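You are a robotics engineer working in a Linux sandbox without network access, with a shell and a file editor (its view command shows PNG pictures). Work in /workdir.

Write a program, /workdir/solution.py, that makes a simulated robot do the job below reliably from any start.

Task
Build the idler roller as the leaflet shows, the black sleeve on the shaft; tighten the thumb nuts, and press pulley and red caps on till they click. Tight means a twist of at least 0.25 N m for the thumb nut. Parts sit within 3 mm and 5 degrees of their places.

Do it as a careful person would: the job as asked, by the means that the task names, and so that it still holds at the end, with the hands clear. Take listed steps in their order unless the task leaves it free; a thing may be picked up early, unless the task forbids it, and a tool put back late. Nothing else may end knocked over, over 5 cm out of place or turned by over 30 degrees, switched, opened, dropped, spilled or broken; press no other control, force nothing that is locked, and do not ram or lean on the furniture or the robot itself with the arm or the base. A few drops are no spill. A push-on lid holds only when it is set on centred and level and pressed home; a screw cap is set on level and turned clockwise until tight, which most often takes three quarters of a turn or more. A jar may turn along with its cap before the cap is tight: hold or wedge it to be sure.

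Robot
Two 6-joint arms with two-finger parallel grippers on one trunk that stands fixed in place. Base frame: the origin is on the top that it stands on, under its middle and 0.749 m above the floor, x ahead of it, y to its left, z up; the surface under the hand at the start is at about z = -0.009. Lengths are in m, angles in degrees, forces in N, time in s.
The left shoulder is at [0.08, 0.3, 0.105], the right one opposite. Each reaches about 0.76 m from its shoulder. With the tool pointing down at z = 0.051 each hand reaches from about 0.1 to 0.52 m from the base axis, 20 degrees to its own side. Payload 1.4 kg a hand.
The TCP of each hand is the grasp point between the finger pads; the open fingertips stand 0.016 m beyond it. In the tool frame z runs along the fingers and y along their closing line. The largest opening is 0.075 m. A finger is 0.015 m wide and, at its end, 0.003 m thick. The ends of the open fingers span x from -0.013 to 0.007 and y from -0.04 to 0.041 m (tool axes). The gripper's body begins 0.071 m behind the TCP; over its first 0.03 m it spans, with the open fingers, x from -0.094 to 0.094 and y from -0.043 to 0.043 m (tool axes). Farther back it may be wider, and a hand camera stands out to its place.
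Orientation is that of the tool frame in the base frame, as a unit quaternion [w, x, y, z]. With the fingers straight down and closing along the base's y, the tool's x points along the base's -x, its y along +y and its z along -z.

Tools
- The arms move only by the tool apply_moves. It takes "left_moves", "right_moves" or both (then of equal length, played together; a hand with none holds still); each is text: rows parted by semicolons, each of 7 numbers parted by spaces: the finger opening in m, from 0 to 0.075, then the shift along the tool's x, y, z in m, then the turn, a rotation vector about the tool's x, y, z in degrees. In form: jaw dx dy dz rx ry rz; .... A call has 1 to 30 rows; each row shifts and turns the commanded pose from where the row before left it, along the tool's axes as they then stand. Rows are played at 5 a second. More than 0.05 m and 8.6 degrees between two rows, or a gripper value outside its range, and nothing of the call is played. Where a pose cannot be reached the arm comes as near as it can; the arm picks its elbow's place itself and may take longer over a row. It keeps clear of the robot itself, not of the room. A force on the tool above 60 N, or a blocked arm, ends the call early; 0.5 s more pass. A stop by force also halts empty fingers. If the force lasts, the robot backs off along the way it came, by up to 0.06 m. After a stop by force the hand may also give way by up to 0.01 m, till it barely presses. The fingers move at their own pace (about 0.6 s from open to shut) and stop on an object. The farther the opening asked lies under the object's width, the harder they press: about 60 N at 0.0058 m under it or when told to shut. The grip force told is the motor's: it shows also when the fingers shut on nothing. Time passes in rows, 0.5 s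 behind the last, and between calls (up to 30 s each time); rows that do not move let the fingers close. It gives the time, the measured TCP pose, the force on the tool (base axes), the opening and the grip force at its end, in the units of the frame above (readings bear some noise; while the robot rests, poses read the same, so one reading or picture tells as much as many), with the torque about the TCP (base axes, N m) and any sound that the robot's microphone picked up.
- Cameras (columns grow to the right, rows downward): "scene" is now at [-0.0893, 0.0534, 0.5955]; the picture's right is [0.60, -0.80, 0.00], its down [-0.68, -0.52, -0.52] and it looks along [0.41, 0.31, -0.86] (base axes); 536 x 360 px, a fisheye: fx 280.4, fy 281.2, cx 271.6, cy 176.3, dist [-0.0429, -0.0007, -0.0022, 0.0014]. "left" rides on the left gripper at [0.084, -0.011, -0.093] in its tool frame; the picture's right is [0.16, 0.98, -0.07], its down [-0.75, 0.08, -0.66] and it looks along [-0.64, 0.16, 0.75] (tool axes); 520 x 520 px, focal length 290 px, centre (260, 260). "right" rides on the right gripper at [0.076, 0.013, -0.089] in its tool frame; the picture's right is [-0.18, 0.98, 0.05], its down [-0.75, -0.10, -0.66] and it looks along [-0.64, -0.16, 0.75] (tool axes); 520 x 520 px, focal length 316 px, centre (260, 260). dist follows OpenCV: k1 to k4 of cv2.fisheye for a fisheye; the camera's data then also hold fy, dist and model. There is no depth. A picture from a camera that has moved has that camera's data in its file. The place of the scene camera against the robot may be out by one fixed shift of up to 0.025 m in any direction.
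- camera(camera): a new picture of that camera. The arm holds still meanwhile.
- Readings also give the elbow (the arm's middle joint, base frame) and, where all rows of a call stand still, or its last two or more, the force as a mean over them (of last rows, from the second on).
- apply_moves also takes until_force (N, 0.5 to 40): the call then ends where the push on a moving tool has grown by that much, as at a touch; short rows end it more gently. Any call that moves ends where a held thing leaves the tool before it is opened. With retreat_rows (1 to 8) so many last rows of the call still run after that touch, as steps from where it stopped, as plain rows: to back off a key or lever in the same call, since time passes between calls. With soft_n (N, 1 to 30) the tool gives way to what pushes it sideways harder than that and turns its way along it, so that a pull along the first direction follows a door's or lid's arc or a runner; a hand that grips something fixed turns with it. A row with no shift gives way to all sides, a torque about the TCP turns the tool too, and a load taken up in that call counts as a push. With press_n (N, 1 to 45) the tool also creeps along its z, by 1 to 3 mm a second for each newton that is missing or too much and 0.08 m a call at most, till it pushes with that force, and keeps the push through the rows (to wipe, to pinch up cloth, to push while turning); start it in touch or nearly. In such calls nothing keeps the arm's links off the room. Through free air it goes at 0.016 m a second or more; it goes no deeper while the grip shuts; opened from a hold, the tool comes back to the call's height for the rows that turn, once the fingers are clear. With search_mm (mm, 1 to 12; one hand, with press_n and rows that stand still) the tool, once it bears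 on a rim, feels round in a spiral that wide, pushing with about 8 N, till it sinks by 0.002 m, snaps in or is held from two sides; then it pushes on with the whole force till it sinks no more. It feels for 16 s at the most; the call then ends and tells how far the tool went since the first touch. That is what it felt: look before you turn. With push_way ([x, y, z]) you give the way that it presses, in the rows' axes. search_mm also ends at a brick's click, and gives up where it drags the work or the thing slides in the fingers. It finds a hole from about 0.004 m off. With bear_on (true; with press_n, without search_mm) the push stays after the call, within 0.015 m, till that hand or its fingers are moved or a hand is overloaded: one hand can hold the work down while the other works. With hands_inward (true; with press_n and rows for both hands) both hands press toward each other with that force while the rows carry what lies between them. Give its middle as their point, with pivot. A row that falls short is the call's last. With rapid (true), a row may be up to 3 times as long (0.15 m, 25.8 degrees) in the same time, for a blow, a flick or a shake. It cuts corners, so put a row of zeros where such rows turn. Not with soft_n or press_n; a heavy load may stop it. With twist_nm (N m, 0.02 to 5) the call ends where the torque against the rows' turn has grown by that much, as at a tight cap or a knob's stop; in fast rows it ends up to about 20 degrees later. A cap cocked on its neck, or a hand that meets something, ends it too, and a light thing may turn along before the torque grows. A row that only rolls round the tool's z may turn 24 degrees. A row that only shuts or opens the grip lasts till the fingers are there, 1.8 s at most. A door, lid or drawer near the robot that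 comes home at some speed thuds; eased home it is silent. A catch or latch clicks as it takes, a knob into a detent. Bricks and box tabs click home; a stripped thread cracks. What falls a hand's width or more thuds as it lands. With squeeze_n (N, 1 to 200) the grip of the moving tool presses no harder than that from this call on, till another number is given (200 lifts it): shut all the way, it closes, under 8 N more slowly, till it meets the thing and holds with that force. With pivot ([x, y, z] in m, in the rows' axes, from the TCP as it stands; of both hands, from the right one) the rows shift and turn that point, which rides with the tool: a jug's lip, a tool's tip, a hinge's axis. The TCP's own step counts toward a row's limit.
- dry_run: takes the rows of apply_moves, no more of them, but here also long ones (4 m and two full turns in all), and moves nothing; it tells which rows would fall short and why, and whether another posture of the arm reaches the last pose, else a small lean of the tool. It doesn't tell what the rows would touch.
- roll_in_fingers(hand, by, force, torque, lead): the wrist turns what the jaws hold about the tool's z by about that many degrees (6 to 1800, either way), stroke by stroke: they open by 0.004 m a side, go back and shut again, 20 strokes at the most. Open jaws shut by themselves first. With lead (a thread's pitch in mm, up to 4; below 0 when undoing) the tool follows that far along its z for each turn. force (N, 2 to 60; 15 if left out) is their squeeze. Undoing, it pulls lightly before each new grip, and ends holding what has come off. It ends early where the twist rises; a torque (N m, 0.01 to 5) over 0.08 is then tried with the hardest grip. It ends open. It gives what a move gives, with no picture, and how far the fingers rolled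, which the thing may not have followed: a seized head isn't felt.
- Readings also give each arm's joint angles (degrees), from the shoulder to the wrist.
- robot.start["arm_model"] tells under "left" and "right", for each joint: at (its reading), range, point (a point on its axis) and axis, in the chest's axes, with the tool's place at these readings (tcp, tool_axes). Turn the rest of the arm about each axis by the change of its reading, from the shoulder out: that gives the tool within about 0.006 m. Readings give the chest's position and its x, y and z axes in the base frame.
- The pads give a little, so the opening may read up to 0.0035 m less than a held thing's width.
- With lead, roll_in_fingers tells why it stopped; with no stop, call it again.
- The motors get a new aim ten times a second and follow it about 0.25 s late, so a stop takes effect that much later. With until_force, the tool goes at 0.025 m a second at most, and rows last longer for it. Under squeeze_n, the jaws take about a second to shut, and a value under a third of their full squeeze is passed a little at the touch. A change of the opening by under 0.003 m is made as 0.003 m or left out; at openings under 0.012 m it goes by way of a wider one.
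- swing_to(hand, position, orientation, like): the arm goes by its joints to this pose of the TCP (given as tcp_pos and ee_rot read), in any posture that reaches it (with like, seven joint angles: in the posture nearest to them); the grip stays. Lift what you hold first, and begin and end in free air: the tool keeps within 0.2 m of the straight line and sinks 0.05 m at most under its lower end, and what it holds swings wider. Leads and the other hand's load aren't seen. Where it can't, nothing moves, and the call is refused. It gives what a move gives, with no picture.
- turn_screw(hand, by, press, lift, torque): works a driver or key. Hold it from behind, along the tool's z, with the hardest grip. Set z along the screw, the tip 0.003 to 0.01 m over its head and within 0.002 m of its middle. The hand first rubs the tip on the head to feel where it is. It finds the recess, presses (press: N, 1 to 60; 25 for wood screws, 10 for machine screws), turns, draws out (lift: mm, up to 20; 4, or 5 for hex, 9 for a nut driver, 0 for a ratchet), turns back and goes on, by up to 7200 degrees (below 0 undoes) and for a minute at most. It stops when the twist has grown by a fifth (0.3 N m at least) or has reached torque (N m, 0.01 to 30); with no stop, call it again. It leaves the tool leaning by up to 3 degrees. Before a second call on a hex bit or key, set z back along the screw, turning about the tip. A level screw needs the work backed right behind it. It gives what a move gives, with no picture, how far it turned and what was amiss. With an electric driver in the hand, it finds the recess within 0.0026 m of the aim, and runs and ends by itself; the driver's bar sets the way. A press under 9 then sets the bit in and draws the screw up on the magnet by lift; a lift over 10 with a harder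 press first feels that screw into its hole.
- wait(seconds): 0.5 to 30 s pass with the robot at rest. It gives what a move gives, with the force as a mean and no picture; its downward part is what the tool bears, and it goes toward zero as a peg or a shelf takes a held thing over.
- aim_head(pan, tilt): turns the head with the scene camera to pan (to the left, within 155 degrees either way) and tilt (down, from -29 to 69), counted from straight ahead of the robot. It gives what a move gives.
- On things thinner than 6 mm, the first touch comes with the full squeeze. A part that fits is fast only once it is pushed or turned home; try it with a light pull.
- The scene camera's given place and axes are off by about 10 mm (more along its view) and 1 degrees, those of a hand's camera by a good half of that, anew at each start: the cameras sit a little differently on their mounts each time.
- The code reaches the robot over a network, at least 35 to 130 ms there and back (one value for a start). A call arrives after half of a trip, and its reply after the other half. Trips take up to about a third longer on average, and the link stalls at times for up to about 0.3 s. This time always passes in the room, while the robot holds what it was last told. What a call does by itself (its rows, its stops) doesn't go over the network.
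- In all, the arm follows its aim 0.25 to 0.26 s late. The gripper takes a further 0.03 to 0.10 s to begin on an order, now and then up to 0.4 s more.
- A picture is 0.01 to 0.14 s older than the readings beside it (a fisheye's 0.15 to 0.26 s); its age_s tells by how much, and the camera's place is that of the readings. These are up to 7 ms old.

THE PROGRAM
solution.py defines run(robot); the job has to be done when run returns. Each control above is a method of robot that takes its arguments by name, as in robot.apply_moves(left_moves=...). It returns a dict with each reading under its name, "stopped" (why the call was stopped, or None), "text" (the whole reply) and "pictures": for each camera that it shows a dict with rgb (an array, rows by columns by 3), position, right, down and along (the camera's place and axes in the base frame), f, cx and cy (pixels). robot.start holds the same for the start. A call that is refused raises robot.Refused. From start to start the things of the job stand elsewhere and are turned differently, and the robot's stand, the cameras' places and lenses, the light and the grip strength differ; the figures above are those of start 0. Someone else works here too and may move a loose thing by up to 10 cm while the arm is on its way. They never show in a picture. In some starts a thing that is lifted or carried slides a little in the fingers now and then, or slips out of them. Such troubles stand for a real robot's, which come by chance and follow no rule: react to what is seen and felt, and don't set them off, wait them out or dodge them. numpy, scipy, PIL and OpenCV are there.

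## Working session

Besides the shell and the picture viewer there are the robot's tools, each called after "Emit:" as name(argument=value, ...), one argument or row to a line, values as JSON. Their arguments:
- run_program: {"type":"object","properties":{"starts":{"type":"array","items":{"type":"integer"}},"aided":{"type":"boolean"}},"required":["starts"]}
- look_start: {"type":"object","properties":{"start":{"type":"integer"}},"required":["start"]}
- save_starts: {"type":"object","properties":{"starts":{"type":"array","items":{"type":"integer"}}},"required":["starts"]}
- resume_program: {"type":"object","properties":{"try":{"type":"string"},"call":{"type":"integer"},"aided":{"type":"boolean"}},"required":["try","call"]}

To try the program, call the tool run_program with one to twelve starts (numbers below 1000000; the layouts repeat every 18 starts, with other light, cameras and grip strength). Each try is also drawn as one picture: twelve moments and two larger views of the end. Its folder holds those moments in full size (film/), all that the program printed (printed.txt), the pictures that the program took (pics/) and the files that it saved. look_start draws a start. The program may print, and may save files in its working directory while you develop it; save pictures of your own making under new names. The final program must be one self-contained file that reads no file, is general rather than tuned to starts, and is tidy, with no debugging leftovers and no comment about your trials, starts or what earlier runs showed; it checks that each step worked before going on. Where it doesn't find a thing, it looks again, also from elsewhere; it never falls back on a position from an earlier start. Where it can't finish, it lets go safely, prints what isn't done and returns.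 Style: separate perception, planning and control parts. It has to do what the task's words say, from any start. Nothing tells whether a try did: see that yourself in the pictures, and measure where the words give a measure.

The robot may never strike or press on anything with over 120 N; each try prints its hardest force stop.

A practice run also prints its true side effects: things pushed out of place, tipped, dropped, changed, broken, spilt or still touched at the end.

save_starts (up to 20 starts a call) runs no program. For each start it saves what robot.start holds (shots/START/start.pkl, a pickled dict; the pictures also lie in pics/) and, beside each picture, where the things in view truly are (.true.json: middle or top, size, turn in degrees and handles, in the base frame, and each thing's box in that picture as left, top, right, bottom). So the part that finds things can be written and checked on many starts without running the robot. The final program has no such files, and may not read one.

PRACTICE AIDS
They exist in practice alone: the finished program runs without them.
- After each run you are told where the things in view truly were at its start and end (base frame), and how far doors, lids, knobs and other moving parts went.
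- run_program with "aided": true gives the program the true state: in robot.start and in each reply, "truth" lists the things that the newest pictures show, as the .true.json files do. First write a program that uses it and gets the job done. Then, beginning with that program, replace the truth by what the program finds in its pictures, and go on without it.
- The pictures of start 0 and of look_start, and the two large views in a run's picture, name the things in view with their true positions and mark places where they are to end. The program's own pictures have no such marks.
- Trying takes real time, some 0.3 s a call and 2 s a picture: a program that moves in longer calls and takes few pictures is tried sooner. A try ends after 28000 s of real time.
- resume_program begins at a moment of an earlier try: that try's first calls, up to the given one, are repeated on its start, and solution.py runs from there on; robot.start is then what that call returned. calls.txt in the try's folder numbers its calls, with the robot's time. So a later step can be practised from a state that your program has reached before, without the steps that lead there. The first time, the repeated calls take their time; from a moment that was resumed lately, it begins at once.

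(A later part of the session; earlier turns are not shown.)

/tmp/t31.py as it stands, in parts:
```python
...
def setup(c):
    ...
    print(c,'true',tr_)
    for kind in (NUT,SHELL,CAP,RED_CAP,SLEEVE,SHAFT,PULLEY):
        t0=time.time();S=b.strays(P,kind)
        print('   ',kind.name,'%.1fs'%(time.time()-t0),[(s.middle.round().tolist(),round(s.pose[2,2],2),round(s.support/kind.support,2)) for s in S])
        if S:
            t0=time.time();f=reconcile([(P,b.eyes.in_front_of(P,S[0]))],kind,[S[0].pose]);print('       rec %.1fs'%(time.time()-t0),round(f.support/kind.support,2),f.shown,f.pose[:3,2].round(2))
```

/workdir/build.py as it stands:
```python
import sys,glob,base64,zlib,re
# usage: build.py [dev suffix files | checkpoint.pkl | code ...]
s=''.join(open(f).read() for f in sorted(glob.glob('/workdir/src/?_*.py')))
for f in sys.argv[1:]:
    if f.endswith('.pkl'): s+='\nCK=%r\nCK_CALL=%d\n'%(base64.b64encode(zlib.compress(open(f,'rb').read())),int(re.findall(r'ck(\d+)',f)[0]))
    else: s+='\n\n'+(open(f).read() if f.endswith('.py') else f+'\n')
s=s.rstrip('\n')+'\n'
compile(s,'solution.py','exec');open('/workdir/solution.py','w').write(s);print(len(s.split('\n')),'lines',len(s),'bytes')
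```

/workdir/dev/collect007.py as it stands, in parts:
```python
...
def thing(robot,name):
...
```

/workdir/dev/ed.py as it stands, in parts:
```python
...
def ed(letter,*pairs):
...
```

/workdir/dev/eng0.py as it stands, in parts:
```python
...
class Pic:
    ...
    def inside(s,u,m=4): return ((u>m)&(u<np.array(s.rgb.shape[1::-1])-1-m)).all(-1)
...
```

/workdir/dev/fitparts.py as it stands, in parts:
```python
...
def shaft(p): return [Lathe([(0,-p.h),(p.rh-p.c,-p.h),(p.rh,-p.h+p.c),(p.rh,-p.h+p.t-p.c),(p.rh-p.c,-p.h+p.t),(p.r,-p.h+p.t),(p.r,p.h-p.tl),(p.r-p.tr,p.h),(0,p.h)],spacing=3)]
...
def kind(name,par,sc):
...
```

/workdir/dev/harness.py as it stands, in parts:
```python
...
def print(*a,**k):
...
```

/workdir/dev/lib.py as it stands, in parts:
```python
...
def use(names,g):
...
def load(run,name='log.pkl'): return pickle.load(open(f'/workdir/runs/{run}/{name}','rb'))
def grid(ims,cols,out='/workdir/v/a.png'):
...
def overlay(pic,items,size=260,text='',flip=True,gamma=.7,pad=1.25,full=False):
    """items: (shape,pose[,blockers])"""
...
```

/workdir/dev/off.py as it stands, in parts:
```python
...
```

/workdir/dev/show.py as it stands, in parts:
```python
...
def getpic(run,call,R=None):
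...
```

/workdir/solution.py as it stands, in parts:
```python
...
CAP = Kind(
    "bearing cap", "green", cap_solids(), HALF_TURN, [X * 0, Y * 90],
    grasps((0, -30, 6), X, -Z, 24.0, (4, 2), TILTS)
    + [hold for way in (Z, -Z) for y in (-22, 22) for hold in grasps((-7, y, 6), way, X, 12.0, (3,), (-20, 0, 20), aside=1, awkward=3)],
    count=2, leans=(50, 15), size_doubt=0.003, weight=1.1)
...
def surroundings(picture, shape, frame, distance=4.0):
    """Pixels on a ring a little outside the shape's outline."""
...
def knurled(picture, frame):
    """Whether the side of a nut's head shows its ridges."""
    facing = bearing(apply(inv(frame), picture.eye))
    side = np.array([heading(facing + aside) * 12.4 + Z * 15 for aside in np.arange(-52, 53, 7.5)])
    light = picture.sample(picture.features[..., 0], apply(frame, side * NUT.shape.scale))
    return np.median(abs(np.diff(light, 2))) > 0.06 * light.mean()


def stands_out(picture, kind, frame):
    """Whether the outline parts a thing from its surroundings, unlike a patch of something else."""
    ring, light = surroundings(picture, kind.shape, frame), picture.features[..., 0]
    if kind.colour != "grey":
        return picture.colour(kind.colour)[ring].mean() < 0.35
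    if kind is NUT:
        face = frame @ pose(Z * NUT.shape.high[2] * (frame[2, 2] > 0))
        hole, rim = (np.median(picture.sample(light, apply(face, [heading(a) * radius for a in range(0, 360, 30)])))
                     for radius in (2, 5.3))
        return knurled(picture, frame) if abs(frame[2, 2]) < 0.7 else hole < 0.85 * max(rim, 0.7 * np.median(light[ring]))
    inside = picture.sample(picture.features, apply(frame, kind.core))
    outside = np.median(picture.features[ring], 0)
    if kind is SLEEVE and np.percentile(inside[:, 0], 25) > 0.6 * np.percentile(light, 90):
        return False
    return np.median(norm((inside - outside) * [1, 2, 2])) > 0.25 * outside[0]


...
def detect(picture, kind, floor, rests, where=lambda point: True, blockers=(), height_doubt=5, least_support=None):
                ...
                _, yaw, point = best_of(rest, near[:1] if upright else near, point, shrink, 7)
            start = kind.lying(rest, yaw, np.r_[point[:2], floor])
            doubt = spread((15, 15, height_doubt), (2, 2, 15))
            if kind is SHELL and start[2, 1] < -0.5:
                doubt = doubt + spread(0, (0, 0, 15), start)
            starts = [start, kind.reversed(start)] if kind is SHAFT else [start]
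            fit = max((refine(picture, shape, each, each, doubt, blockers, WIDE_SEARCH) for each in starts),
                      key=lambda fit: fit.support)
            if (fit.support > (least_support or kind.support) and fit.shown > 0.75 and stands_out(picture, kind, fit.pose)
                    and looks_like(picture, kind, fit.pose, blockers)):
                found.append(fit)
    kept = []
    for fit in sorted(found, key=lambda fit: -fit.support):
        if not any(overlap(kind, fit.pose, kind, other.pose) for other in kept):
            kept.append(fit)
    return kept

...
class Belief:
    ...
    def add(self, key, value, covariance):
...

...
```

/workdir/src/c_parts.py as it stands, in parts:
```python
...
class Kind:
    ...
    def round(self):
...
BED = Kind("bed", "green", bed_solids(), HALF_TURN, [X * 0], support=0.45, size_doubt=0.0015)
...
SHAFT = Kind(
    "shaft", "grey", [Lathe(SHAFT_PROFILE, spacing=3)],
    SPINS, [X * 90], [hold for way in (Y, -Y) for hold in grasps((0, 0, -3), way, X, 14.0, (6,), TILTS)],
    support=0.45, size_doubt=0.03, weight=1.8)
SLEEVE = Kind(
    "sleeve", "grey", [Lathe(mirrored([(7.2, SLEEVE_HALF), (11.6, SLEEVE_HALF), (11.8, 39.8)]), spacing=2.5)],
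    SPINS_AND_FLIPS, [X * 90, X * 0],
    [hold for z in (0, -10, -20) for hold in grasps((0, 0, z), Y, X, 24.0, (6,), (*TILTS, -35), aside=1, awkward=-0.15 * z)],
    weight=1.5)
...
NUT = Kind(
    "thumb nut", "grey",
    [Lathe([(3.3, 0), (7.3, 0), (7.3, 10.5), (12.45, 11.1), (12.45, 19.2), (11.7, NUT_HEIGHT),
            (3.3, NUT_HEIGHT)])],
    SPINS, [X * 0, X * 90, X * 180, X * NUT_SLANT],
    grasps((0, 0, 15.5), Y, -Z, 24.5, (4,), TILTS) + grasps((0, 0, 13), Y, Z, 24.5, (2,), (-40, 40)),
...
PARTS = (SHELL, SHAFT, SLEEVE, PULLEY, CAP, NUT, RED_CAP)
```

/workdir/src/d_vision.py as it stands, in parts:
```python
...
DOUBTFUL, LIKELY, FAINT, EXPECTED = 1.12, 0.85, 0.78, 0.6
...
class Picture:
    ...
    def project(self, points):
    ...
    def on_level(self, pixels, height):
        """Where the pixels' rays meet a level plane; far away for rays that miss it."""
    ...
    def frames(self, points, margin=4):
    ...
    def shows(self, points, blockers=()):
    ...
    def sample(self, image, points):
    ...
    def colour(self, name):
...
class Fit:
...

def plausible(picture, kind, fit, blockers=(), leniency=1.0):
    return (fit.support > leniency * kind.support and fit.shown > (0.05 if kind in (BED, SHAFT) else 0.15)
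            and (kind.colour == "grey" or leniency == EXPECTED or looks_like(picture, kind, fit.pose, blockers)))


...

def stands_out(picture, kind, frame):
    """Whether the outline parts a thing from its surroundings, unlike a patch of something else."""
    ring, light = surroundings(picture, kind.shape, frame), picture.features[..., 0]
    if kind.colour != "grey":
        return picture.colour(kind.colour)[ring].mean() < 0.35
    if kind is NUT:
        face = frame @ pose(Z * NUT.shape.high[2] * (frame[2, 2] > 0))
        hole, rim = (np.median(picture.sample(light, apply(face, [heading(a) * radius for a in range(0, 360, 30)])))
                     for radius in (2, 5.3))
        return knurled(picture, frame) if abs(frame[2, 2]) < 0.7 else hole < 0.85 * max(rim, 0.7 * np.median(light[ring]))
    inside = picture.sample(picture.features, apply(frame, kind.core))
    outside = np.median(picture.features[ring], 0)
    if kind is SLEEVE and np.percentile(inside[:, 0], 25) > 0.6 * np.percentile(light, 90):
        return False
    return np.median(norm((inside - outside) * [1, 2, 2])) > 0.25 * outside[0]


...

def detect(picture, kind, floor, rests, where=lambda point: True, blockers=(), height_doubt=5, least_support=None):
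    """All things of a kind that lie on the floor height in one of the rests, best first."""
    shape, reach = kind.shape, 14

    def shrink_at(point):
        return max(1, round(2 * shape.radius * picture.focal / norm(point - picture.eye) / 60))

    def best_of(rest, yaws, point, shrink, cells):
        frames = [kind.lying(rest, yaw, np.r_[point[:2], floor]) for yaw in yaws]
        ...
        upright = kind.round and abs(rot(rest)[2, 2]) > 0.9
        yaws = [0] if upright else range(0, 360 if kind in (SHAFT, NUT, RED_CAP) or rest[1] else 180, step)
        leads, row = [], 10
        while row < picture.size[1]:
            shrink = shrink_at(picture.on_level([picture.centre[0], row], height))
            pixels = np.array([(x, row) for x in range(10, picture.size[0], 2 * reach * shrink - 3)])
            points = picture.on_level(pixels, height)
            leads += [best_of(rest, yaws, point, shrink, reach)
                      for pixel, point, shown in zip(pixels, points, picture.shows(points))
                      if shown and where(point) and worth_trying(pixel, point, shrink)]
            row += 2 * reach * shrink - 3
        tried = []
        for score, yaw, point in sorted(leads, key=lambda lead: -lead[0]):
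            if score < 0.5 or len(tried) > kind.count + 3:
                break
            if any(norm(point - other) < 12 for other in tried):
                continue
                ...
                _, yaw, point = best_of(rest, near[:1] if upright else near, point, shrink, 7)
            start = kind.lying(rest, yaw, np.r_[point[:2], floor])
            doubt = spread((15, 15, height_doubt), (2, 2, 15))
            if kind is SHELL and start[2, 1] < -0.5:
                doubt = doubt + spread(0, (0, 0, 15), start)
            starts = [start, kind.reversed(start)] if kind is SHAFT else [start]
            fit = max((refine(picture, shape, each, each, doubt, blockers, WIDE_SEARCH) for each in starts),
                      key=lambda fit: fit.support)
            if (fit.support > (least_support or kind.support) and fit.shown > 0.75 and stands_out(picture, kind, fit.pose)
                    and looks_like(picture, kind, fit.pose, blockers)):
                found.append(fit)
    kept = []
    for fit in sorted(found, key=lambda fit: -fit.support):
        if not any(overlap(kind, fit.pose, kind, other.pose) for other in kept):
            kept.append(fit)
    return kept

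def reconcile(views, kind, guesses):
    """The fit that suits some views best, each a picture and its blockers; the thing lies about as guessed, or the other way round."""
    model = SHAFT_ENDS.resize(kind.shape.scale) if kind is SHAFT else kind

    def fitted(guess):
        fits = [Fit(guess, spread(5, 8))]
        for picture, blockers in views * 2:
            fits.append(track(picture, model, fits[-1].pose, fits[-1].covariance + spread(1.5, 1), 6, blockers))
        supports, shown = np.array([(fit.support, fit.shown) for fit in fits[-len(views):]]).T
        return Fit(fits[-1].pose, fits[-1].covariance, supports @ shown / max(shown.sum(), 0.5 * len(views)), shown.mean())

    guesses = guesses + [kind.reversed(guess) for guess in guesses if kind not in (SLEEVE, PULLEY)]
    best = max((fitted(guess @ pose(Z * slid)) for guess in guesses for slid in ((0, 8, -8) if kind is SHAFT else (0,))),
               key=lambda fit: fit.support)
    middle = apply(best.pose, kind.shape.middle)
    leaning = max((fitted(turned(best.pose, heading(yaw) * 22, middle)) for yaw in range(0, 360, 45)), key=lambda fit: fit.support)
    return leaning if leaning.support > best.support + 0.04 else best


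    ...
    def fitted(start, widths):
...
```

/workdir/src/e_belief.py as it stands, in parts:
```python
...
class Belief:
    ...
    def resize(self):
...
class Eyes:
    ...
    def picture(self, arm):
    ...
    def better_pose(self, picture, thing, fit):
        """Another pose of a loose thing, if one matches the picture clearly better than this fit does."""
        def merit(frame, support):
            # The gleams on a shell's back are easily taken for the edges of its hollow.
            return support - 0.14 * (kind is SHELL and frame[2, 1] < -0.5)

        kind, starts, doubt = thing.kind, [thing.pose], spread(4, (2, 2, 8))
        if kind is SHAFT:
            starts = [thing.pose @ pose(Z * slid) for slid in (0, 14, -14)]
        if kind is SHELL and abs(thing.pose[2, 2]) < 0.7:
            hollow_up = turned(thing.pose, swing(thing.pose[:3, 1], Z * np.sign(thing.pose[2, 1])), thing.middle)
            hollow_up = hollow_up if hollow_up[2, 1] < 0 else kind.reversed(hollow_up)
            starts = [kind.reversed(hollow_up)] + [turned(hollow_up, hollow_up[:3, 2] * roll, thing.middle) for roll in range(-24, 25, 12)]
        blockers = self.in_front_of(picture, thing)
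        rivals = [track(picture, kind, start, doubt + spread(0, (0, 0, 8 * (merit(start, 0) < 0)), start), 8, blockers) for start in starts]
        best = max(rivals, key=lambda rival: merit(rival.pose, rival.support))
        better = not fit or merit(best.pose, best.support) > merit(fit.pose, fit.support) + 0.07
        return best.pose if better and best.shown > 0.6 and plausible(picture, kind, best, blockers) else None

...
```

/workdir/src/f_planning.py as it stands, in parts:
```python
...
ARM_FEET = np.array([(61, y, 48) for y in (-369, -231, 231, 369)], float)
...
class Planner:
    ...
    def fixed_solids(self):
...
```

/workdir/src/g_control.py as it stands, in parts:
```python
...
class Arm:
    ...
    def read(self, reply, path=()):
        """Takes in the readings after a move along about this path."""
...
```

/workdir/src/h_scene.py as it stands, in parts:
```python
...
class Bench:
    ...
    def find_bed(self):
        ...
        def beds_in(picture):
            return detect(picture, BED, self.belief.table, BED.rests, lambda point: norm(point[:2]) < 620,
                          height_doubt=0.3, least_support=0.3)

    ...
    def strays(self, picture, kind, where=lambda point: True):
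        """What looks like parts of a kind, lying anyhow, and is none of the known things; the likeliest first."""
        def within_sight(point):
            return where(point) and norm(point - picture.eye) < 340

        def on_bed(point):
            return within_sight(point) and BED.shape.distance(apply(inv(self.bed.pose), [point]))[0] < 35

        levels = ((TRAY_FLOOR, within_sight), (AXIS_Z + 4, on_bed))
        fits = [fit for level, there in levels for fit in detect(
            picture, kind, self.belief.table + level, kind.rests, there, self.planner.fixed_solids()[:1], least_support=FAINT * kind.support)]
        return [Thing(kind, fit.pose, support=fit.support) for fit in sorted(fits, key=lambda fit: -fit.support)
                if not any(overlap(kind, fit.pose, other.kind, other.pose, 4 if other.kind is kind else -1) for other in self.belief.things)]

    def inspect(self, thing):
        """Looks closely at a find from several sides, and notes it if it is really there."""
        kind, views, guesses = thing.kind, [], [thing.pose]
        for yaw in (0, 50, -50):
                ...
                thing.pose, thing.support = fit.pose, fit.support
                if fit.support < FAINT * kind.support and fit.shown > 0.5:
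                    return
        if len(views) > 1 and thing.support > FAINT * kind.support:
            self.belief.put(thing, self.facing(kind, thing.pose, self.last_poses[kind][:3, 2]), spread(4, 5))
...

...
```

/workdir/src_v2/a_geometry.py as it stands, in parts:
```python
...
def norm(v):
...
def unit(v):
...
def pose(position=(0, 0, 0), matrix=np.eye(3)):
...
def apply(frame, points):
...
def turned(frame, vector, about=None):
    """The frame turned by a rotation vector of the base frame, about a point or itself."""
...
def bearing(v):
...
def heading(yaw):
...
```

View /workdir/v/a.png

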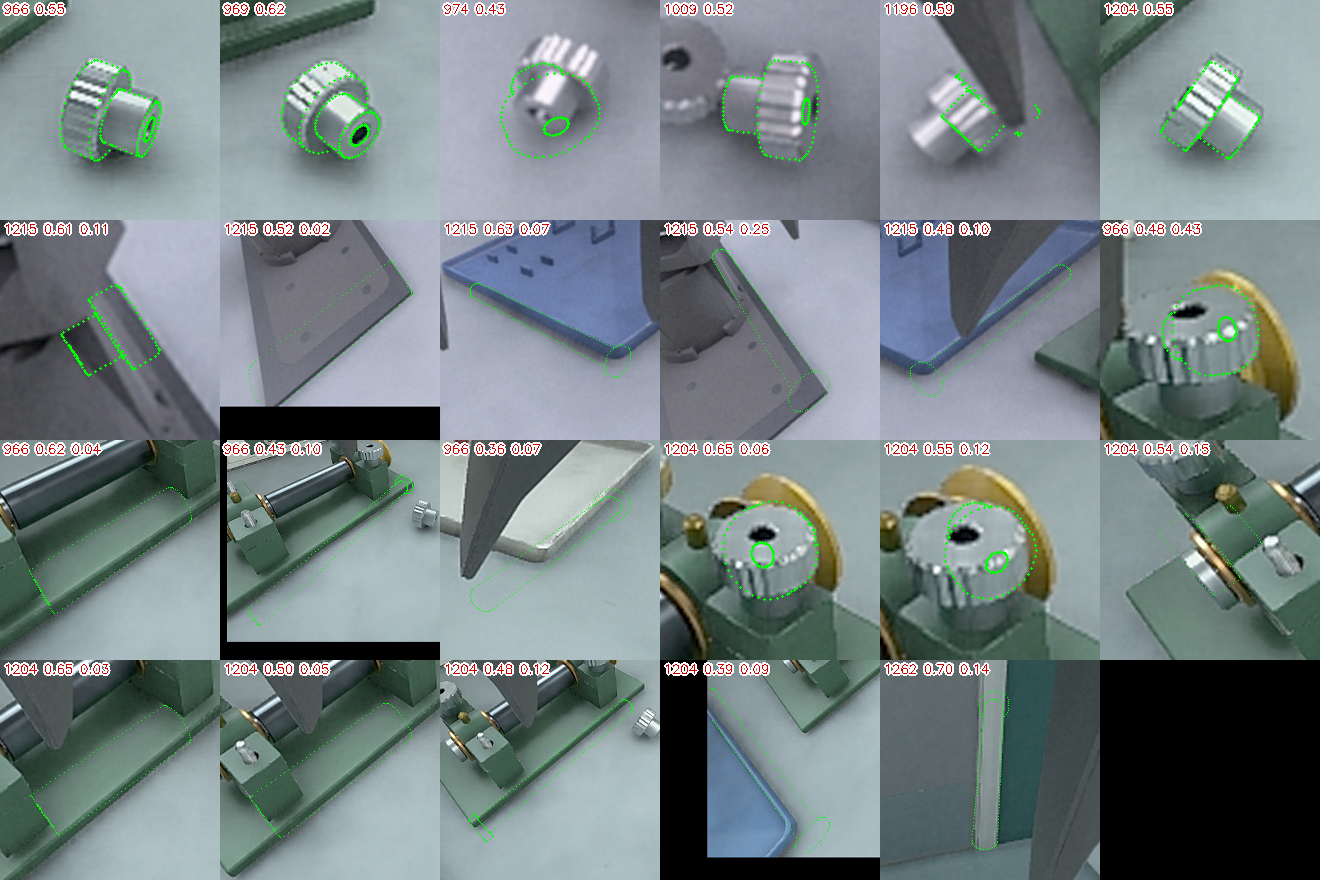

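```bash
cd /workdir && cat > /tmp/t33.py <<'EOF'
exec(open('/workdir/dev/lib.py').read());use('abcd',globals())
import collections
res=collections.defaultdict(list)
for run in sorted(glob.glob('/workdir/runs/05[0-4]*')):
    try: R=pickle.load(open(run+'/pics.pkl','rb'))
    except Exception: continue
    for r in R:
        if 'side' not in r: continue
        for f in r['fits']:
            p=f['camera']@f['pose'];k={k.name:k for k in (BED,*PARTS)}[f['kind']]
            if k is BED: continue
            if not hasattr(k,'shape'): k.resize(0.975)
            h=apply(p,k.shape.points[::5])[:,2].min()-r['table']
            if f['ok'] and h<2.2: res[k.name].append(f['support'])
for k,v in res.items(): print(k,len(v),np.percentile(v,[0,5,25,50,75,100]).round(2))
EOF
python /tmp/t33.py; cat /tmp/t23.py
```

```text
thumb nut 367 [0.54 0.64 0.71 0.75 0.8  0.91]
shaft 83 [0.38 0.4  0.49 0.59 0.67 0.88]
sleeve 223 [0.51 0.69 0.81 0.85 0.89 0.94]
pulley 117 [0.8  0.84 0.87 0.89 0.91 0.93]
shell 257 [0.48 0.6  0.7  0.79 0.82 0.89]
bearing cap 62 [0.52 0.58 0.8  0.83 0.85 0.88]
red cap 85 [0.61 0.7  0.82 0.84 0.88 0.95]
__name__='x'
exec(open('/workdir/dev/show.py').read())
import copy
for d in sorted(glob.glob('/workdir/runs/054*')):
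    run=d[14:];R=load(run,'pics.pkl');S=[r for r in R if 'side' in r]
    cs=sorted(glob.glob(d+'/ck*'));c0=int(cs[0][-8:-4]);c3=int(cs[3][-8:-4]) if len(cs)>3 else 9999
    r0=[r for r in S if r['call']>c0][0];ax=[p for n,p in r0['things'] if n=='shaft'][0];o=[]
    for r in S:
        if r['call']>c3: break
        T=[p for n,p in r['things'] if n=='shaft']
        if not T or gap(T[0],ax)[0]>30: continue
        P,r=getpic(run,r['call'],R);T=T[0]
        if not P.shows(apply(T,[Z*-85,Z*85])).all() or norm(T[:3,3]-P.eye)>380: continue
        if T[:3,2]@ax[:3,2]<0: T=SHAFT.reversed(T)
        s=SHAFT.shape;s.weights=s.weights*np.where(abs(s.points[:,2])>74*s.scale,1,float(sys.argv[1]))
        v=[max(track(P,SHAFT,e@pose(Z*k),spread(4,(2,2,8)),8).support for k in (0,7,-7,14,-14)) for e in (T,SHAFT.reversed(T))]
        o.append('%d:%.2f/%.2f'%(norm(T[:3,3]-P.eye),*v))
    print(run[9:],(ax[:3,2]@[p for n,p in r0['things'] if n=='bed'][0][:3,0]).round(1),*o)
```

```bash
cd /workdir && cat > /tmp/t34.py <<'EOF'
exec(open('/tmp/t31.py').read().split('for c in map')[0])
def stats(P,p):
    core=apply(p,SHAFT.core);core=core[P.shows(core)]
    if len(core)<20: return None
    l=P.sample(P.features[...,0],core)
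    a=unit(np.cross(p[:3,2],p[:3,3]-P.eye));g=p[:3,3]+np.arange(-70,71,7)[:,None,None]*p[:3,2]+np.arange(-5.5,5.6,.5)[:,None]*a
    prof=np.median(P.sample(P.features[...,0],g.reshape(-1,3)).reshape(g.shape[:2]),0)
    return np.round([P.sample(P.colour('grey'),core).mean(),(np.percentile(l,90)-np.percentile(l,10))/l.mean(),np.ptp(prof)/prof.mean(),(prof.max()-max(prof[:prof.argmax()+1].min(),prof[prof.argmax():].min()))/prof.mean()],2)
for c in (1215,966,1204,1262):
    P,r=setup(c)
    for s in b.strays(P,SHAFT)[:3]: print('ghost',c,s.support,stats(P,s.pose))
ims=[]
for d in sorted(glob.glob('/workdir/runs/05[0-4]*')):
    try: RR=pickle.load(open(d+'/pics.pkl','rb'))
    except Exception: continue
    n=0
    for r in RR:
        if 'side' not in r: continue
        for f in r['fits']:
            p=f['camera']@f['pose']
            if f['kind']=='shaft' and f['ok'] and apply(p,SHAFT.shape.points[::5])[:,2].min()-r['table']<2.2 and n<3:
                try: P,_=getpic(d[14:],r['call'],RR)
                except Exception: continue
                p=P.camera@f['pose'];s=stats(P,p)
                if s is None: continue
                n+=1;print(d[14:],r['call'],round(f['support'],2),s,stands_out(P,SHAFT,p));ims.append(overlay(P,[(SHAFT.shape,p)],200,'%s %d'%(d[-2:],r['call']),pad=1.2));break
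grid(ims[:24],6)
EOF
python /tmp/t34.py
```

```text
ghost 1215 0.6321297250558787 [0.62 0.5  0.54 0.  ]
ghost 1215 0.5407034951312771 [1.   0.48 0.41 0.02]
ghost 1215 0.47638547114488417 [0.74 0.7  0.75 0.  ]
ghost 966 0.43448522702407416 [0.75 1.12 0.76 0.  ]
ghost 966 0.36206325932050015 [1.   0.53 0.49 0.  ]
ghost 1204 0.47889603079089255 [0.85 0.96 1.08 0.  ]
ghost 1204 0.3913783433997519 [0.7  0.66 0.61 0.  ]
ghost 1262 0.7035989622011143 [1.   0.15 0.14 0.06]
050_start54 81 0.66 [1.   0.95 1.29 0.15] True
050_start54 84 0.56 [0.65 1.23 0.81 0.47] True
050_start54 160 0.62 [0.98 1.03 1.51 0.15] True
050_start57 89 0.38 [1.   0.51 0.99 0.55] True
050_start57 92 0.38 [0.92 0.84 1.12 0.46] True
050_start57 164 0.41 [0.85 1.23 1.88 0.  ] True
050_start59 77 0.71 [0.89 1.4  1.81 0.16] True
050_start59 156 0.69 [1.   0.78 0.91 0.8 ] True
050_start59 157 0.66 [1.   0.63 0.9  0.78] True
050_start64 74 0.81 [0.55 1.79 1.43 0.96] True
050_start64 228 0.66 [1.   0.57 0.57 0.16] True
050_start64 231 0.44 [1.   0.16 0.34 0.  ] False
050_start66 79 0.52 [1.   0.72 1.43 0.  ] True
050_start66 82 0.49 [0.98 0.66 1.49 0.  ] True
050_start66 88 0.45 [0.92 1.08 1.12 0.  ] True
050_start67 80 0.65 [0.98 1.24 1.56 0.14] True
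050_start67 140 0.79 [1.   0.91 1.04 0.91] True
050_start67 141 0.79 [1.   0.88 1.02 0.88] True
050_start69 74 0.88 [0.88 0.78 1.49 0.  ] True
050_start69 77 0.62 [0.9  1.07 1.36 0.09] True
050_start70 85 0.59 [1.   1.08 1.51 1.06] True
050_start71 91 0.5 [0.92 0.91 1.29 1.13] True
050_start71 94 0.57 [1.   1.21 1.33 1.  ] True
050_start71 97 0.68 [0.81 1.04 1.28 0.01] True
054_start72 81 0.79 [0.97 1.11 1.26 0.  ] True
054_start74 73 0.5 [1.   1.01 1.12 1.  ] True
054_start74 76 0.67 [0.85 1.25 1.31 0.09] True
054_start74 82 0.74 [0.95 1.   1.15 0.15] True
054_start75 86 0.7 [1.   0.65 0.78 0.71] True
054_start75 89 0.44 [0.85 1.19 1.67 1.09] True
054_start75 149 0.64 [0.98 0.41 0.62 0.16] True
054_start76 77 0.59 [0.88 0.99 1.19 0.81] True
054_start76 80 0.46 [0.55 1.26 1.47 0.55] True
054_start76 144 0.74 [1.   0.95 0.97 0.89] True
054_start80 71 0.68 [0.95 0.99 1.57 0.  ] True
054_start80 138 0.76 [1.   0.84 0.93 0.65] True
054_start80 141 0.7 [1.   1.1  0.63 0.49] True
054_start81 72 0.46 [1.   0.46 0.93 0.44] True
054_start82 78 0.71 [0.98 0.76 1.18 0.04] True
054_start82 81 0.44 [0.53 1.65 2.06 0.11] True
054_start82 137 0.4 [0.85 0.67 0.67 0.  ] True
054_start84 79 0.44 [0.92 1.24 0.93 0.86] True
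054_start84 91 0.57 [0.78 1.57 1.62 0.95] True
054_start84 96 0.51 [0.9  0.68 1.48 0.9 ] True
054_start88 75 0.53 [1.   0.97 0.92 0.01] True
054_start88 81 0.54 [1.   0.83 0.95 0.06] True
054_start88 84 0.48 [1.   1.11 1.12 0.4 ] True
```

View /workdir/v/a.png

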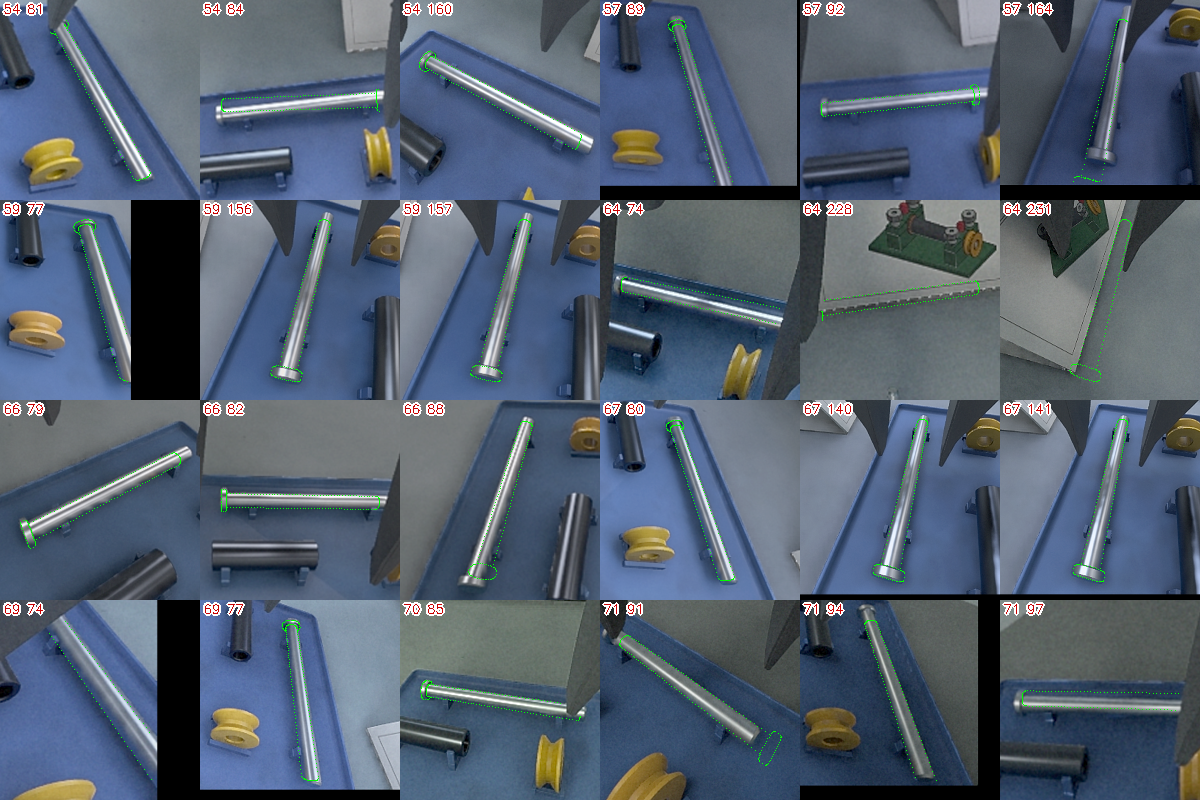

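```bash
cd /workdir && sed -i 's/np.arange(-5.5,5.6,.5)/np.arange(-10,10.1,.5)/' /tmp/t34.py && python /tmp/t34.py | awk '{print $1,$2,$(NF-1),$NF}' | tr '\n' ';'
```

```text
ghost 1215 0. ];ghost 1215 0. ];ghost 1215 0. ];ghost 966 0. ];ghost 966 0. ];ghost 1204 0. ];ghost 1204 0. ];ghost 1262 0.87 0.58];050_start54 81 1.58] True;050_start54 84 1.18] True;050_start54 160 1.84] True;050_start57 89 1.06] True;050_start57 92 1.34] True;050_start57 164 1.98] True;050_start59 77 1.82] True;050_start59 156 1.53] True;050_start59 157 1.53] True;050_start64 74 2.06] True;050_start64 228 0.06] True;050_start64 231 0.05] False;050_start66 79 1.86] True;050_start66 82 1.62] True;050_start66 88 1.42] True;050_start67 80 1.54] True;050_start67 140 1.61] True;050_start67 141 1.58] True;050_start69 74 1.39] True;050_start69 77 1.36] True;050_start70 85 ] True;050_start71 91 2.14] True;050_start71 94 2.16] True;050_start71 97 1.42] True;054_start72 81 1.14] True;054_start74 73 1.67] True;054_start74 76 ] True;054_start74 82 1.38] True;054_start75 86 1.42] True;054_start75 89 1.87] True;054_start75 149 1.03] True;054_start76 77 ] True;054_start76 80 1.11] True;054_start76 144 1.75] True;054_start80 71 1.61] True;054_start80 138 1.45] True;054_start80 141 1.11] True;054_start81 72 1.19] True;054_start82 78 1.42] True;054_start82 81 ] True;054_start82 137 0.88] True;054_start84 79 1.31] True;054_start84 91 1.38] True;054_start84 96 1.69] True;054_start88 75 1.15] True;054_start88 81 1.31] True;054_start88 84 1.61] True;
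```

```bash
cd /workdir && cat > /tmp/e4.py <<'EOF'
exec(open('dev/ed.py').read())
ed('d','''def stands_out(picture, kind, frame):''','''def gleams(picture, frame):
    """Whether a bright streak runs along a shaft."""
    axis, across = apply(frame, np.outer(range(-70, 71, 7), Z)), unit(np.cross(frame[:3, 2], frame[:3, 3] - picture.eye))
    light = np.array([np.median(picture.sample(picture.features[..., 0], axis + across * aside)) for aside in np.arange(-10, 10.1, 0.5)])
    flanks = np.maximum(np.minimum.accumulate(light), np.minimum.accumulate(light[::-1])[::-1])
    return (light - flanks).max() > 0.2 * light.mean()


def stands_out(picture, kind, frame):''',
'''    if kind is NUT:
        face =''','''    if kind is SHAFT:
        return gleams(picture, frame)
    if kind is NUT:
        face =''',
'''    inside = picture.sample(picture.features, apply(frame, kind.core))
    outside = np.median(picture.features[ring], 0)
    if kind is SLEEVE and np.percentile(inside[:, 0], 25) > 0.6 * np.percentile(light, 90):
        return False
    return np.median(norm((inside - outside) * [1, 2, 2])) > 0.25 * outside[0]
''','''    inside, outside = picture.sample(picture.features, apply(frame, kind.core)), np.median(picture.features[ring], 0)
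    dark = np.percentile(inside[:, 0], 25) < 0.6 * np.percentile(light, 90)
    return dark and np.median(norm((inside - outside) * [1, 2, 2])) > 0.25 * outside[0]
''',
'picture.shows(points))','picture.shows(points, blockers))')
ed('h','''            return where(point) and norm(point - picture.eye) < 340
''','''            return where(point) and norm(point - picture.eye) < 340 and norm(ARM_FEET[:, :2] - point[:2]).min() > 60
''',
'''        fits = [fit for level, there in levels for fit in detect(
            picture, kind, self.belief.table + level, kind.rests, there, self.planner.fixed_solids()[:1], least_support=FAINT * kind.support)]
''','''        blockers = self.planner.fixed_solids()[:1] + [thing.solid for thing in self.belief.things if picture.frames(thing.middle, -100)]
        fits = [fit for level, there in levels for fit in detect(
            picture, kind, self.belief.table + level, kind.rests, there, blockers, least_support=FAINT * kind.support)]
''',
'if len(views) > 1 and thing.support > FAINT * kind.support:','if len(views) > 1 and thing.support > (DOUBTFUL if kind is SLEEVE else FAINT) * kind.support:')
EOF
python /tmp/e4.py; sed -n 1,205p src/b_solids.py | grep -n "def hides" -A22
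(timeout 550 python /tmp/t31.py 966 969 974 1009 1204 > /tmp/o1.txt 2>&1 &) ; timeout 550 python /tmp/t31.py 1215 1235 1262 1286 | grep -v "\[\]$"; sleep 20; grep -v "s \[\]$" /tmp/o1.txt
```

```text
171:    def hides(self, eye, points, depth=0.25):
172-        """Which points' lines of sight pass more than depth inside this shape."""
173-        points, eye = points / self.scale, eye / self.scale
174-        hidden = np.zeros(len(points), bool)
175-        ray = np.where(eye == points, 1e-9, eye - points)
176-        grow = max(0.0, -depth)
177-        for solid in self.solids:
178-            a, b = (solid.low - grow - points) / ray, (solid.high + grow - points) / ray
179-            enter = np.maximum(np.minimum(a, b).max(1), 0)
180-            leave = np.minimum(np.maximum(a, b).min(1), 1)
181-            i = np.flatnonzero((leave > enter + 1e-3) & ~hidden)
182-            if len(i):
183-                t = enter[i, None] + (leave - enter)[i, None] * np.linspace(0.01, 0.99, 24)
184-                samples = points[i, None] + t[..., None] * ray[i, None]
185-                hidden[i] = solid.distance(samples).min(1) < -depth
186-        return hidden
187-
188-    def contour(self, eye):
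189-        """Indices of the points on outlines and sharp edges that are seen from eye."""
190-        ray = eye - self.points
191-        first, second = np.sum(ray * self.first, 1) > 0, np.sum(ray * self.second, 1) > 0
192-        index = np.flatnonzero((first != second) | (self.sharp & first))
193-        return index[~self.hides(eye, self.points[index])]
1215 true [([236.0, 28.0, 8.0], 68)]
    shaft 0.4s [([87.0, 271.0, 9.0], np.float64(0.01), np.float64(1.2))]
       rec 0.2s 1.11 1.0 [-0.04  0.85  0.52]
1235 true [([236.0, 28.0, 8.0], 68)]
1262 true [([236.0, 28.0, 8.0], 68)]
    shaft 0.4s [([202.0, 931.0, 13.0], np.float64(-0.06), np.float64(1.56))]
       rec 0.2s 1.25 1.0 [-0.43 -0.9  -0.13]
1286 true [([236.0, 28.0, 8.0], 68)]
    shaft 0.4s [([282.0, 946.0, 11.0], np.float64(-0.06), np.float64(1.64))]
       rec 0.2s 1.31 1.0 [-0.37 -0.91 -0.16]
966 true [([225.0, 24.0, 10.0], 90)]
    sleeve 0.5s [([286.0, 97.0, 13.0], np.float64(0.01), np.float64(1.19))]
       rec 0.2s 1.21 0.7847762678699214 [0.04 1.   0.01]
969 true [([225.0, 24.0, 10.0], 90)]
    thumb nut 2.4s [([226.0, 29.0, 11.0], np.float64(-0.02), np.float64(1.02)), ([13.0, 15.0, 13.0], np.float64(0.41), np.float64(0.85)), ([281.0, 143.0, 57.0], np.float64(-0.05), np.float64(0.81))]
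       rec 0.2s 1.02 1.0 [ 0.98  0.19 -0.07]
974 true [([225.0, 24.0, 10.0], 90)]
1009 true [([236.0, 28.0, 8.0], 68)]
1204 true [([236.0, 28.0, 8.0], 68)]
    thumb nut 2.4s [([238.0, 35.0, 6.0], np.float64(-0.0), np.float64(0.8))]
       rec 0.2s 0.84 1.0 [-0.45  0.89  0.02]
    sleeve 0.5s [([263.0, 123.0, 45.0], np.float64(-0.0), np.float64(0.84))]
       rec 0.2s 0.98 1.0 [ 0.06  1.   -0.01]
    shaft 0.4s [([294.0, 230.0, 14.0], np.float64(0.02), np.float64(0.87))]
       rec 0.2s 0.62 0.8861339369241558 [1.   0.05 0.05]
```

```bash
cd /workdir && cat > /tmp/t35.py <<'EOF'
exec(open('/tmp/t31.py').read().split('for c in map')[0])
_r=refine;_s=slide
for c in (966,974,1009,1204):
    P,r=setup(c)
    t=np.array([t for t in r['truth'] if t['name']=='thumb nut' and t['tilt']>30][0]['centre'])*1000
    best={}
    def slide(p,k,fr,reach,sh,*a):
        o=_s(p,k,fr,reach,sh,*a)
        if reach==14:
            m=apply(fr,k.shape.middle);q=p.on_level(p.project(m)+o[1],m[2])
            if norm(q-t)<20: key=round(fr[2,2],1);best[key]=max(best.get(key,(0,)),(round(float(o[0]),2),round(bearing(fr[:3,2])),sh,q.round().tolist()))
        return o
    def refine(p,sh,st,*a,**k):
        f=_r(p,sh,st,*a,**k)
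        if norm(f.pose[:3,3]-t)<30: print('   ',round(st[2,2],1),round(bearing(st[:3,2])),round(bearing(f.pose[:3,2])),round(f.support,2),f.shown,stands_out(p,NUT,f.pose))
        return f
    print(c,t);b.strays(P,NUT);print(best)
EOF
python /tmp/t35.py
```

```text
966 [225.  24.  10.]
    1.0 0 -173 0.5 1.0 False
    0.0 130 125 0.45 1.0 True
    -1.0 -90 34 0.39 1.0 False
    0.4 150 144 0.38 1.0 True
{np.float64(1.0): (0.95, 0, 1, [222.0, 41.0, 12.0]), np.float64(0.0): (0.86, 150, 1, [225.0, 41.0, 14.0]), np.float64(-1.0): (0.86, -90, 1, [217.0, 40.0, 12.0]), np.float64(0.4): (0.91, 130, 1, [221.0, 39.0, 13.0])}
974 [225.  24.  10.]
    1.0 0 -148 0.38 1.0 False
    1.0 0 -167 0.18 1.0 False
    1.0 0 -150 0.35 1.0 False
    0.0 -120 -128 0.32 1.0 True
    -1.0 -90 90 0.35 1.0 False
    -1.0 -90 90 0.35 1.0 False
    0.4 150 150 0.38 1.0 False
{np.float64(1.0): (0.84, 0, 1, [226.0, 21.0, 12.0]), np.float64(0.0): (0.86, -130, 1, [220.0, 24.0, 14.0]), np.float64(-1.0): (0.84, -90, 1, [221.0, 25.0, 12.0]), np.float64(0.4): (0.88, 150, 1, [223.0, 21.0, 13.0])}
1009 [236.  28.   8.]
    1.0 0 165 0.69 0.5732377726247437 True
    1.0 0 95 0.4 1.0 False
    1.0 0 -153 0.26 1.0 False
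    0.0 -50 -38 0.28 0.9441816321070814 True
    -1.0 -90 -123 0.26 0.9386995970715251 False
    0.4 10 20 0.46 1.0 True
    0.4 -90 -80 0.53 0.48709594685238 False
{np.float64(1.0): (0.75, 0, 1, [237.0, 29.0, 12.0]), np.float64(0.0): (0.8, -50, 1, [232.0, 35.0, 14.0]), np.float64(-1.0): (0.71, -90, 1, [235.0, 26.0, 12.0]), np.float64(0.4): (0.86, 10, 1, [237.0, 30.0, 13.0])}
1204 [236.  28.   8.]
    1.0 0 -27 0.45 1.0 False
    1.0 0 -43 0.16 1.0 False
    0.0 120 116 0.48 1.0 True
    -1.0 -90 156 0.4 1.0 False
    0.4 115 109 0.46 1.0 True
    0.4 10 9 0.37 1.0 False
    0.4 10 8 0.36 1.0 True
    0.4 20 32 0.33 1.0 False
    0.4 15 0 0.32 1.0 True
{np.float64(1.0): (0.86, 0, 1, [232.0, 44.0, 12.0]), np.float64(0.0): (0.9, 130, 1, [234.0, 42.0, 14.0]), np.float64(-1.0): (0.79, -90, 1, [234.0, 42.0, 12.0]), np.float64(0.4): (0.95, 110, 1, [231.0, 43.0, 13.0])}
```

```bash
cd /workdir && cat > /tmp/e5.py <<'EOF'
exec(open('dev/ed.py').read())
ed('d','''def plausible(picture, kind, fit, blockers=(), leniency=1.0):
    return (fit.support > leniency * kind.support and''','''def supported(kind, fit, leniency):
    """Whether enough of the contour lies on edges; a nut on its side shows ridges rather than an outline."""
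    return fit.support > leniency * kind.support * (0.8 if kind is NUT and abs(fit.pose[2, 2]) < 0.7 else 1)


def plausible(picture, kind, fit, blockers=(), leniency=1.0):
    return (supported(kind, fit, leniency) and''',
'height_doubt=5, least_support=None','height_doubt=5, leniency=1.0',
'fit.support > (least_support or kind.support) and','supported(kind, fit, leniency) and',
'''    leaning = max((fitted(turned(best.pose, heading(yaw) * 22, middle)) for yaw in range(0, 360, 45)), key=lambda fit: fit.support)
    return leaning if leaning.support > best.support + 0.04 else best
''','''    turns = [heading(yaw) * 22 for yaw in range(0, 360, 45)] + [Z * yaw for yaw in (15, -15, 30, -30)]
    rival = max((fitted(turned(best.pose, each, middle)) for each in turns), key=lambda fit: fit.support)
    return rival if rival.support > best.support + 0.04 else best
''')
ed('h','least_support=0.3','leniency=0.67','least_support=FAINT * kind.support','leniency=FAINT',
'if fit.support < FAINT * kind.support and','if not supported(kind, fit, FAINT) and',
'thing.support > (DOUBTFUL if kind is SLEEVE else FAINT) * kind.support','supported(kind, fit, DOUBTFUL if kind is SLEEVE else FAINT)')
EOF
python /tmp/e5.py; sed -i 's/for kind in (NUT,SHELL,CAP,RED_CAP,SLEEVE,SHAFT,PULLEY)/for kind in (NUT,)/; s/round(s.pose\[2,2\],2),round(s.support\/kind.support,2)/"%.2f %.2f"%(s.pose[2,2],s.support)/; s/round(f.support\/kind.support,2)/round(f.support,2)/' /tmp/t31.py
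(timeout 550 python /tmp/t31.py 966 969 974 1009 1204 > /tmp/o1.txt 2>&1 &) ; timeout 550 python /tmp/t31.py 982 1174 1215 1235 1262 1286 | grep -v "\[\]$"; sleep 5; grep -v "s \[\]$" /tmp/o1.txt
```

```text
982 true [([225.0, 24.0, 10.0], 90)]
    thumb nut 2.6s [([273.0, 224.0, 11.0], '0.38 0.53'), ([318.0, 215.0, 43.0], '0.33 0.49'), ([303.0, 151.0, 55.0], '-0.03 0.44')]
       rec 0.3s 0.56 1.0 [-0.    0.91  0.41]
1174 true [([236.0, 28.0, 8.0], 68)]
1215 true [([236.0, 28.0, 8.0], 68)]
1235 true [([236.0, 28.0, 8.0], 68)]
1262 true [([236.0, 28.0, 8.0], 68)]
1286 true [([236.0, 28.0, 8.0], 68)]
966 true [([225.0, 24.0, 10.0], 90)]
    thumb nut 2.4s [([228.0, 31.0, 9.0], '-0.01 0.45')]
       rec 0.3s 0.45 1.0 [ 0.6  -0.79 -0.1 ]
969 true [([225.0, 24.0, 10.0], 90)]
    thumb nut 2.5s [([226.0, 29.0, 11.0], '-0.02 0.61'), ([13.0, 15.0, 13.0], '0.41 0.51'), ([281.0, 143.0, 57.0], '-0.05 0.48')]
       rec 0.3s 0.61 1.0 [ 0.98  0.19 -0.07]
974 true [([225.0, 24.0, 10.0], 90)]
    thumb nut 2.2s [([231.0, -135.0, 11.0], '-0.05 0.42')]
       rec 0.3s 0.44 1.0 [-0.02 -1.   -0.03]
1009 true [([236.0, 28.0, 8.0], 68)]
    thumb nut 2.8s [([235.0, 33.0, 4.0], '0.35 0.46')]
       rec 0.3s 0.58 1.0 [0.94 0.29 0.18]
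1204 true [([236.0, 28.0, 8.0], 68)]
    thumb nut 2.5s [([238.0, 35.0, 6.0], '-0.00 0.48'), ([297.0, 150.0, 50.0], '0.37 0.39')]
       rec 0.3s 0.51 1.0 [-0.45  0.89  0.02]
```

```bash
cd /workdir && cat > /tmp/e6.py <<'EOF'
exec(open('dev/ed.py').read())
ed('d','> 0.06 * light.mean()','> 0.12 * light.mean()',
'''def stands_out(picture, kind, frame):''','''def stands_out(picture, kind, fit):''',
'''    ring, light = surroundings(picture, kind.shape, frame), picture.features[..., 0]
''','''    frame, light = fit.pose, picture.features[..., 0]
    ring = surroundings(picture, kind.shape, frame)
''',
'[ring].mean() < 0.35','[ring].mean() < 0.35 or (kind is CAP and supported(kind, fit, DOUBTFUL))',
'stands_out(picture, kind, fit.pose)','stands_out(picture, kind, fit)')
ed('h','''        if len(views) > 1 and supported(''','''        if sum(stands_out(picture, kind, fit) for picture, _ in views) > 1 and supported(''')
EOF
python /tmp/e6.py; (timeout 550 python /tmp/t31.py 966 969 974 1009 1204 > /tmp/o1.txt 2>&1 &) ; timeout 550 python /tmp/t31.py 982 1174 1215 1235 1262 1286 | grep -v "\[\]$"; sleep 5; grep -v "s \[\]$" /tmp/o1.txt; cat /tmp/t13.py; python -m pyflakes solution.py 2>&1 | head
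```

```text
982 true [([225.0, 24.0, 10.0], 90)]
    thumb nut 2.3s [([273.0, 224.0, 11.0], '0.38 0.53'), ([318.0, 215.0, 43.0], '0.33 0.49')]
       rec 0.2s 0.56 1.0 [-0.    0.91  0.41]
1174 true [([236.0, 28.0, 8.0], 68)]
1215 true [([236.0, 28.0, 8.0], 68)]
1235 true [([236.0, 28.0, 8.0], 68)]
1262 true [([236.0, 28.0, 8.0], 68)]
1286 true [([236.0, 28.0, 8.0], 68)]
966 true [([225.0, 24.0, 10.0], 90)]
    thumb nut 2.1s [([228.0, 31.0, 9.0], '-0.01 0.45')]
       rec 0.3s 0.45 1.0 [ 0.6  -0.79 -0.1 ]
969 true [([225.0, 24.0, 10.0], 90)]
    thumb nut 2.1s [([226.0, 29.0, 11.0], '-0.02 0.61'), ([281.0, 143.0, 57.0], '-0.05 0.48')]
       rec 0.3s 0.61 1.0 [ 0.98  0.19 -0.07]
974 true [([225.0, 24.0, 10.0], 90)]
    thumb nut 2.0s [([231.0, -135.0, 11.0], '-0.05 0.42')]
       rec 0.2s 0.44 1.0 [-0.02 -1.   -0.03]
1009 true [([236.0, 28.0, 8.0], 68)]
    thumb nut 2.6s [([235.0, 33.0, 4.0], '0.35 0.46')]
       rec 0.3s 0.58 1.0 [0.94 0.29 0.18]
1204 true [([236.0, 28.0, 8.0], 68)]
    thumb nut 2.3s [([238.0, 35.0, 6.0], '-0.00 0.48')]
       rec 0.2s 0.51 1.0 [-0.45  0.89  0.02]
exec(open('/workdir/dev/off.py').read())
s=int(sys.argv[1]);run='050_start%d'%s
b=ck(run,3);P=b.planner;out=[]
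def plan(kind,places,sides=tuple(SIDES),wish=Errand.wish):
    t=time.time();E=Errand([b.bed.pose@p for p in places],sides,wish);l=b.planner.first_leg(b.belief.loose([kind]),E,4) if b.belief.loose([kind]) else None
    out.append((kind.name[:3],desc(l),round(time.time()-t)));raise Stop
def tr_(i,f):
    global b
    b=ck(run,i);b.fetch=plan
    try: f()
    except Stop: pass
    except Exception as e: out.append(repr(e))
tr_(3,lambda:b.slide_on_sleeve());tr_(8,lambda:b.set_on_cap(1));tr_(9,lambda:b.set_on_cap(-1))
for i,(e,a) in enumerate(itertools.product((1,-1),(1,-1))):
    b=ck(run,10+i);seat=b.place(e*PEDESTAL_X,a*STUD_Y,AXIS_Z+EAR);arm,g,t=b.best_stroke(seat,b.sitting(NUT,seat));out.append((arm.side[0],round(np.degrees(np.arcsin(g[2,0]))),len(t)))
tr_(13,lambda:b.screw_on_nut(-1,-1))
print(s,b.dev_done,*out)
python3.13: No module named pyflakes
```

```bash
cd /workdir && python - <<'EOF'
import ast,builtins,subprocess
subprocess.run(['python','build.py'])
src=open('solution.py').read();t=ast.parse(src)
defined=set(dir(builtins))
for n in ast.walk(t):
    if isinstance(n,(ast.FunctionDef,ast.ClassDef)): defined.add(n.name)
    elif isinstance(n,ast.Name) and isinstance(n.ctx,ast.Store): defined.add(n.id)
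    elif isinstance(n,ast.arg): defined.add(n.arg)
    elif isinstance(n,ast.alias): defined.add((n.asname or n.name).split('.')[0])
    elif isinstance(n,ast.ExceptHandler) and n.name: defined.add(n.name)
print({n.id for n in ast.walk(t) if isinstance(n,ast.Name)}-defined)
EOF
python build.py dev/harness.py "ATTEMPTS=5;QUIT=1;wrap(Bench,'inspect',lambda r,s,t:log(' INSPECT',t.kind.name,t.middle.round(),t.pose[:3,2],t.support,t in s.belief.things));wrap(Job,'found_at',lambda r,s,k,p:s.retrying and log(' FOUND_AT',k.name,bool(r)))"
```

```text
2884 lines 147297 bytes
set()
3022 lines 156331 bytes
```

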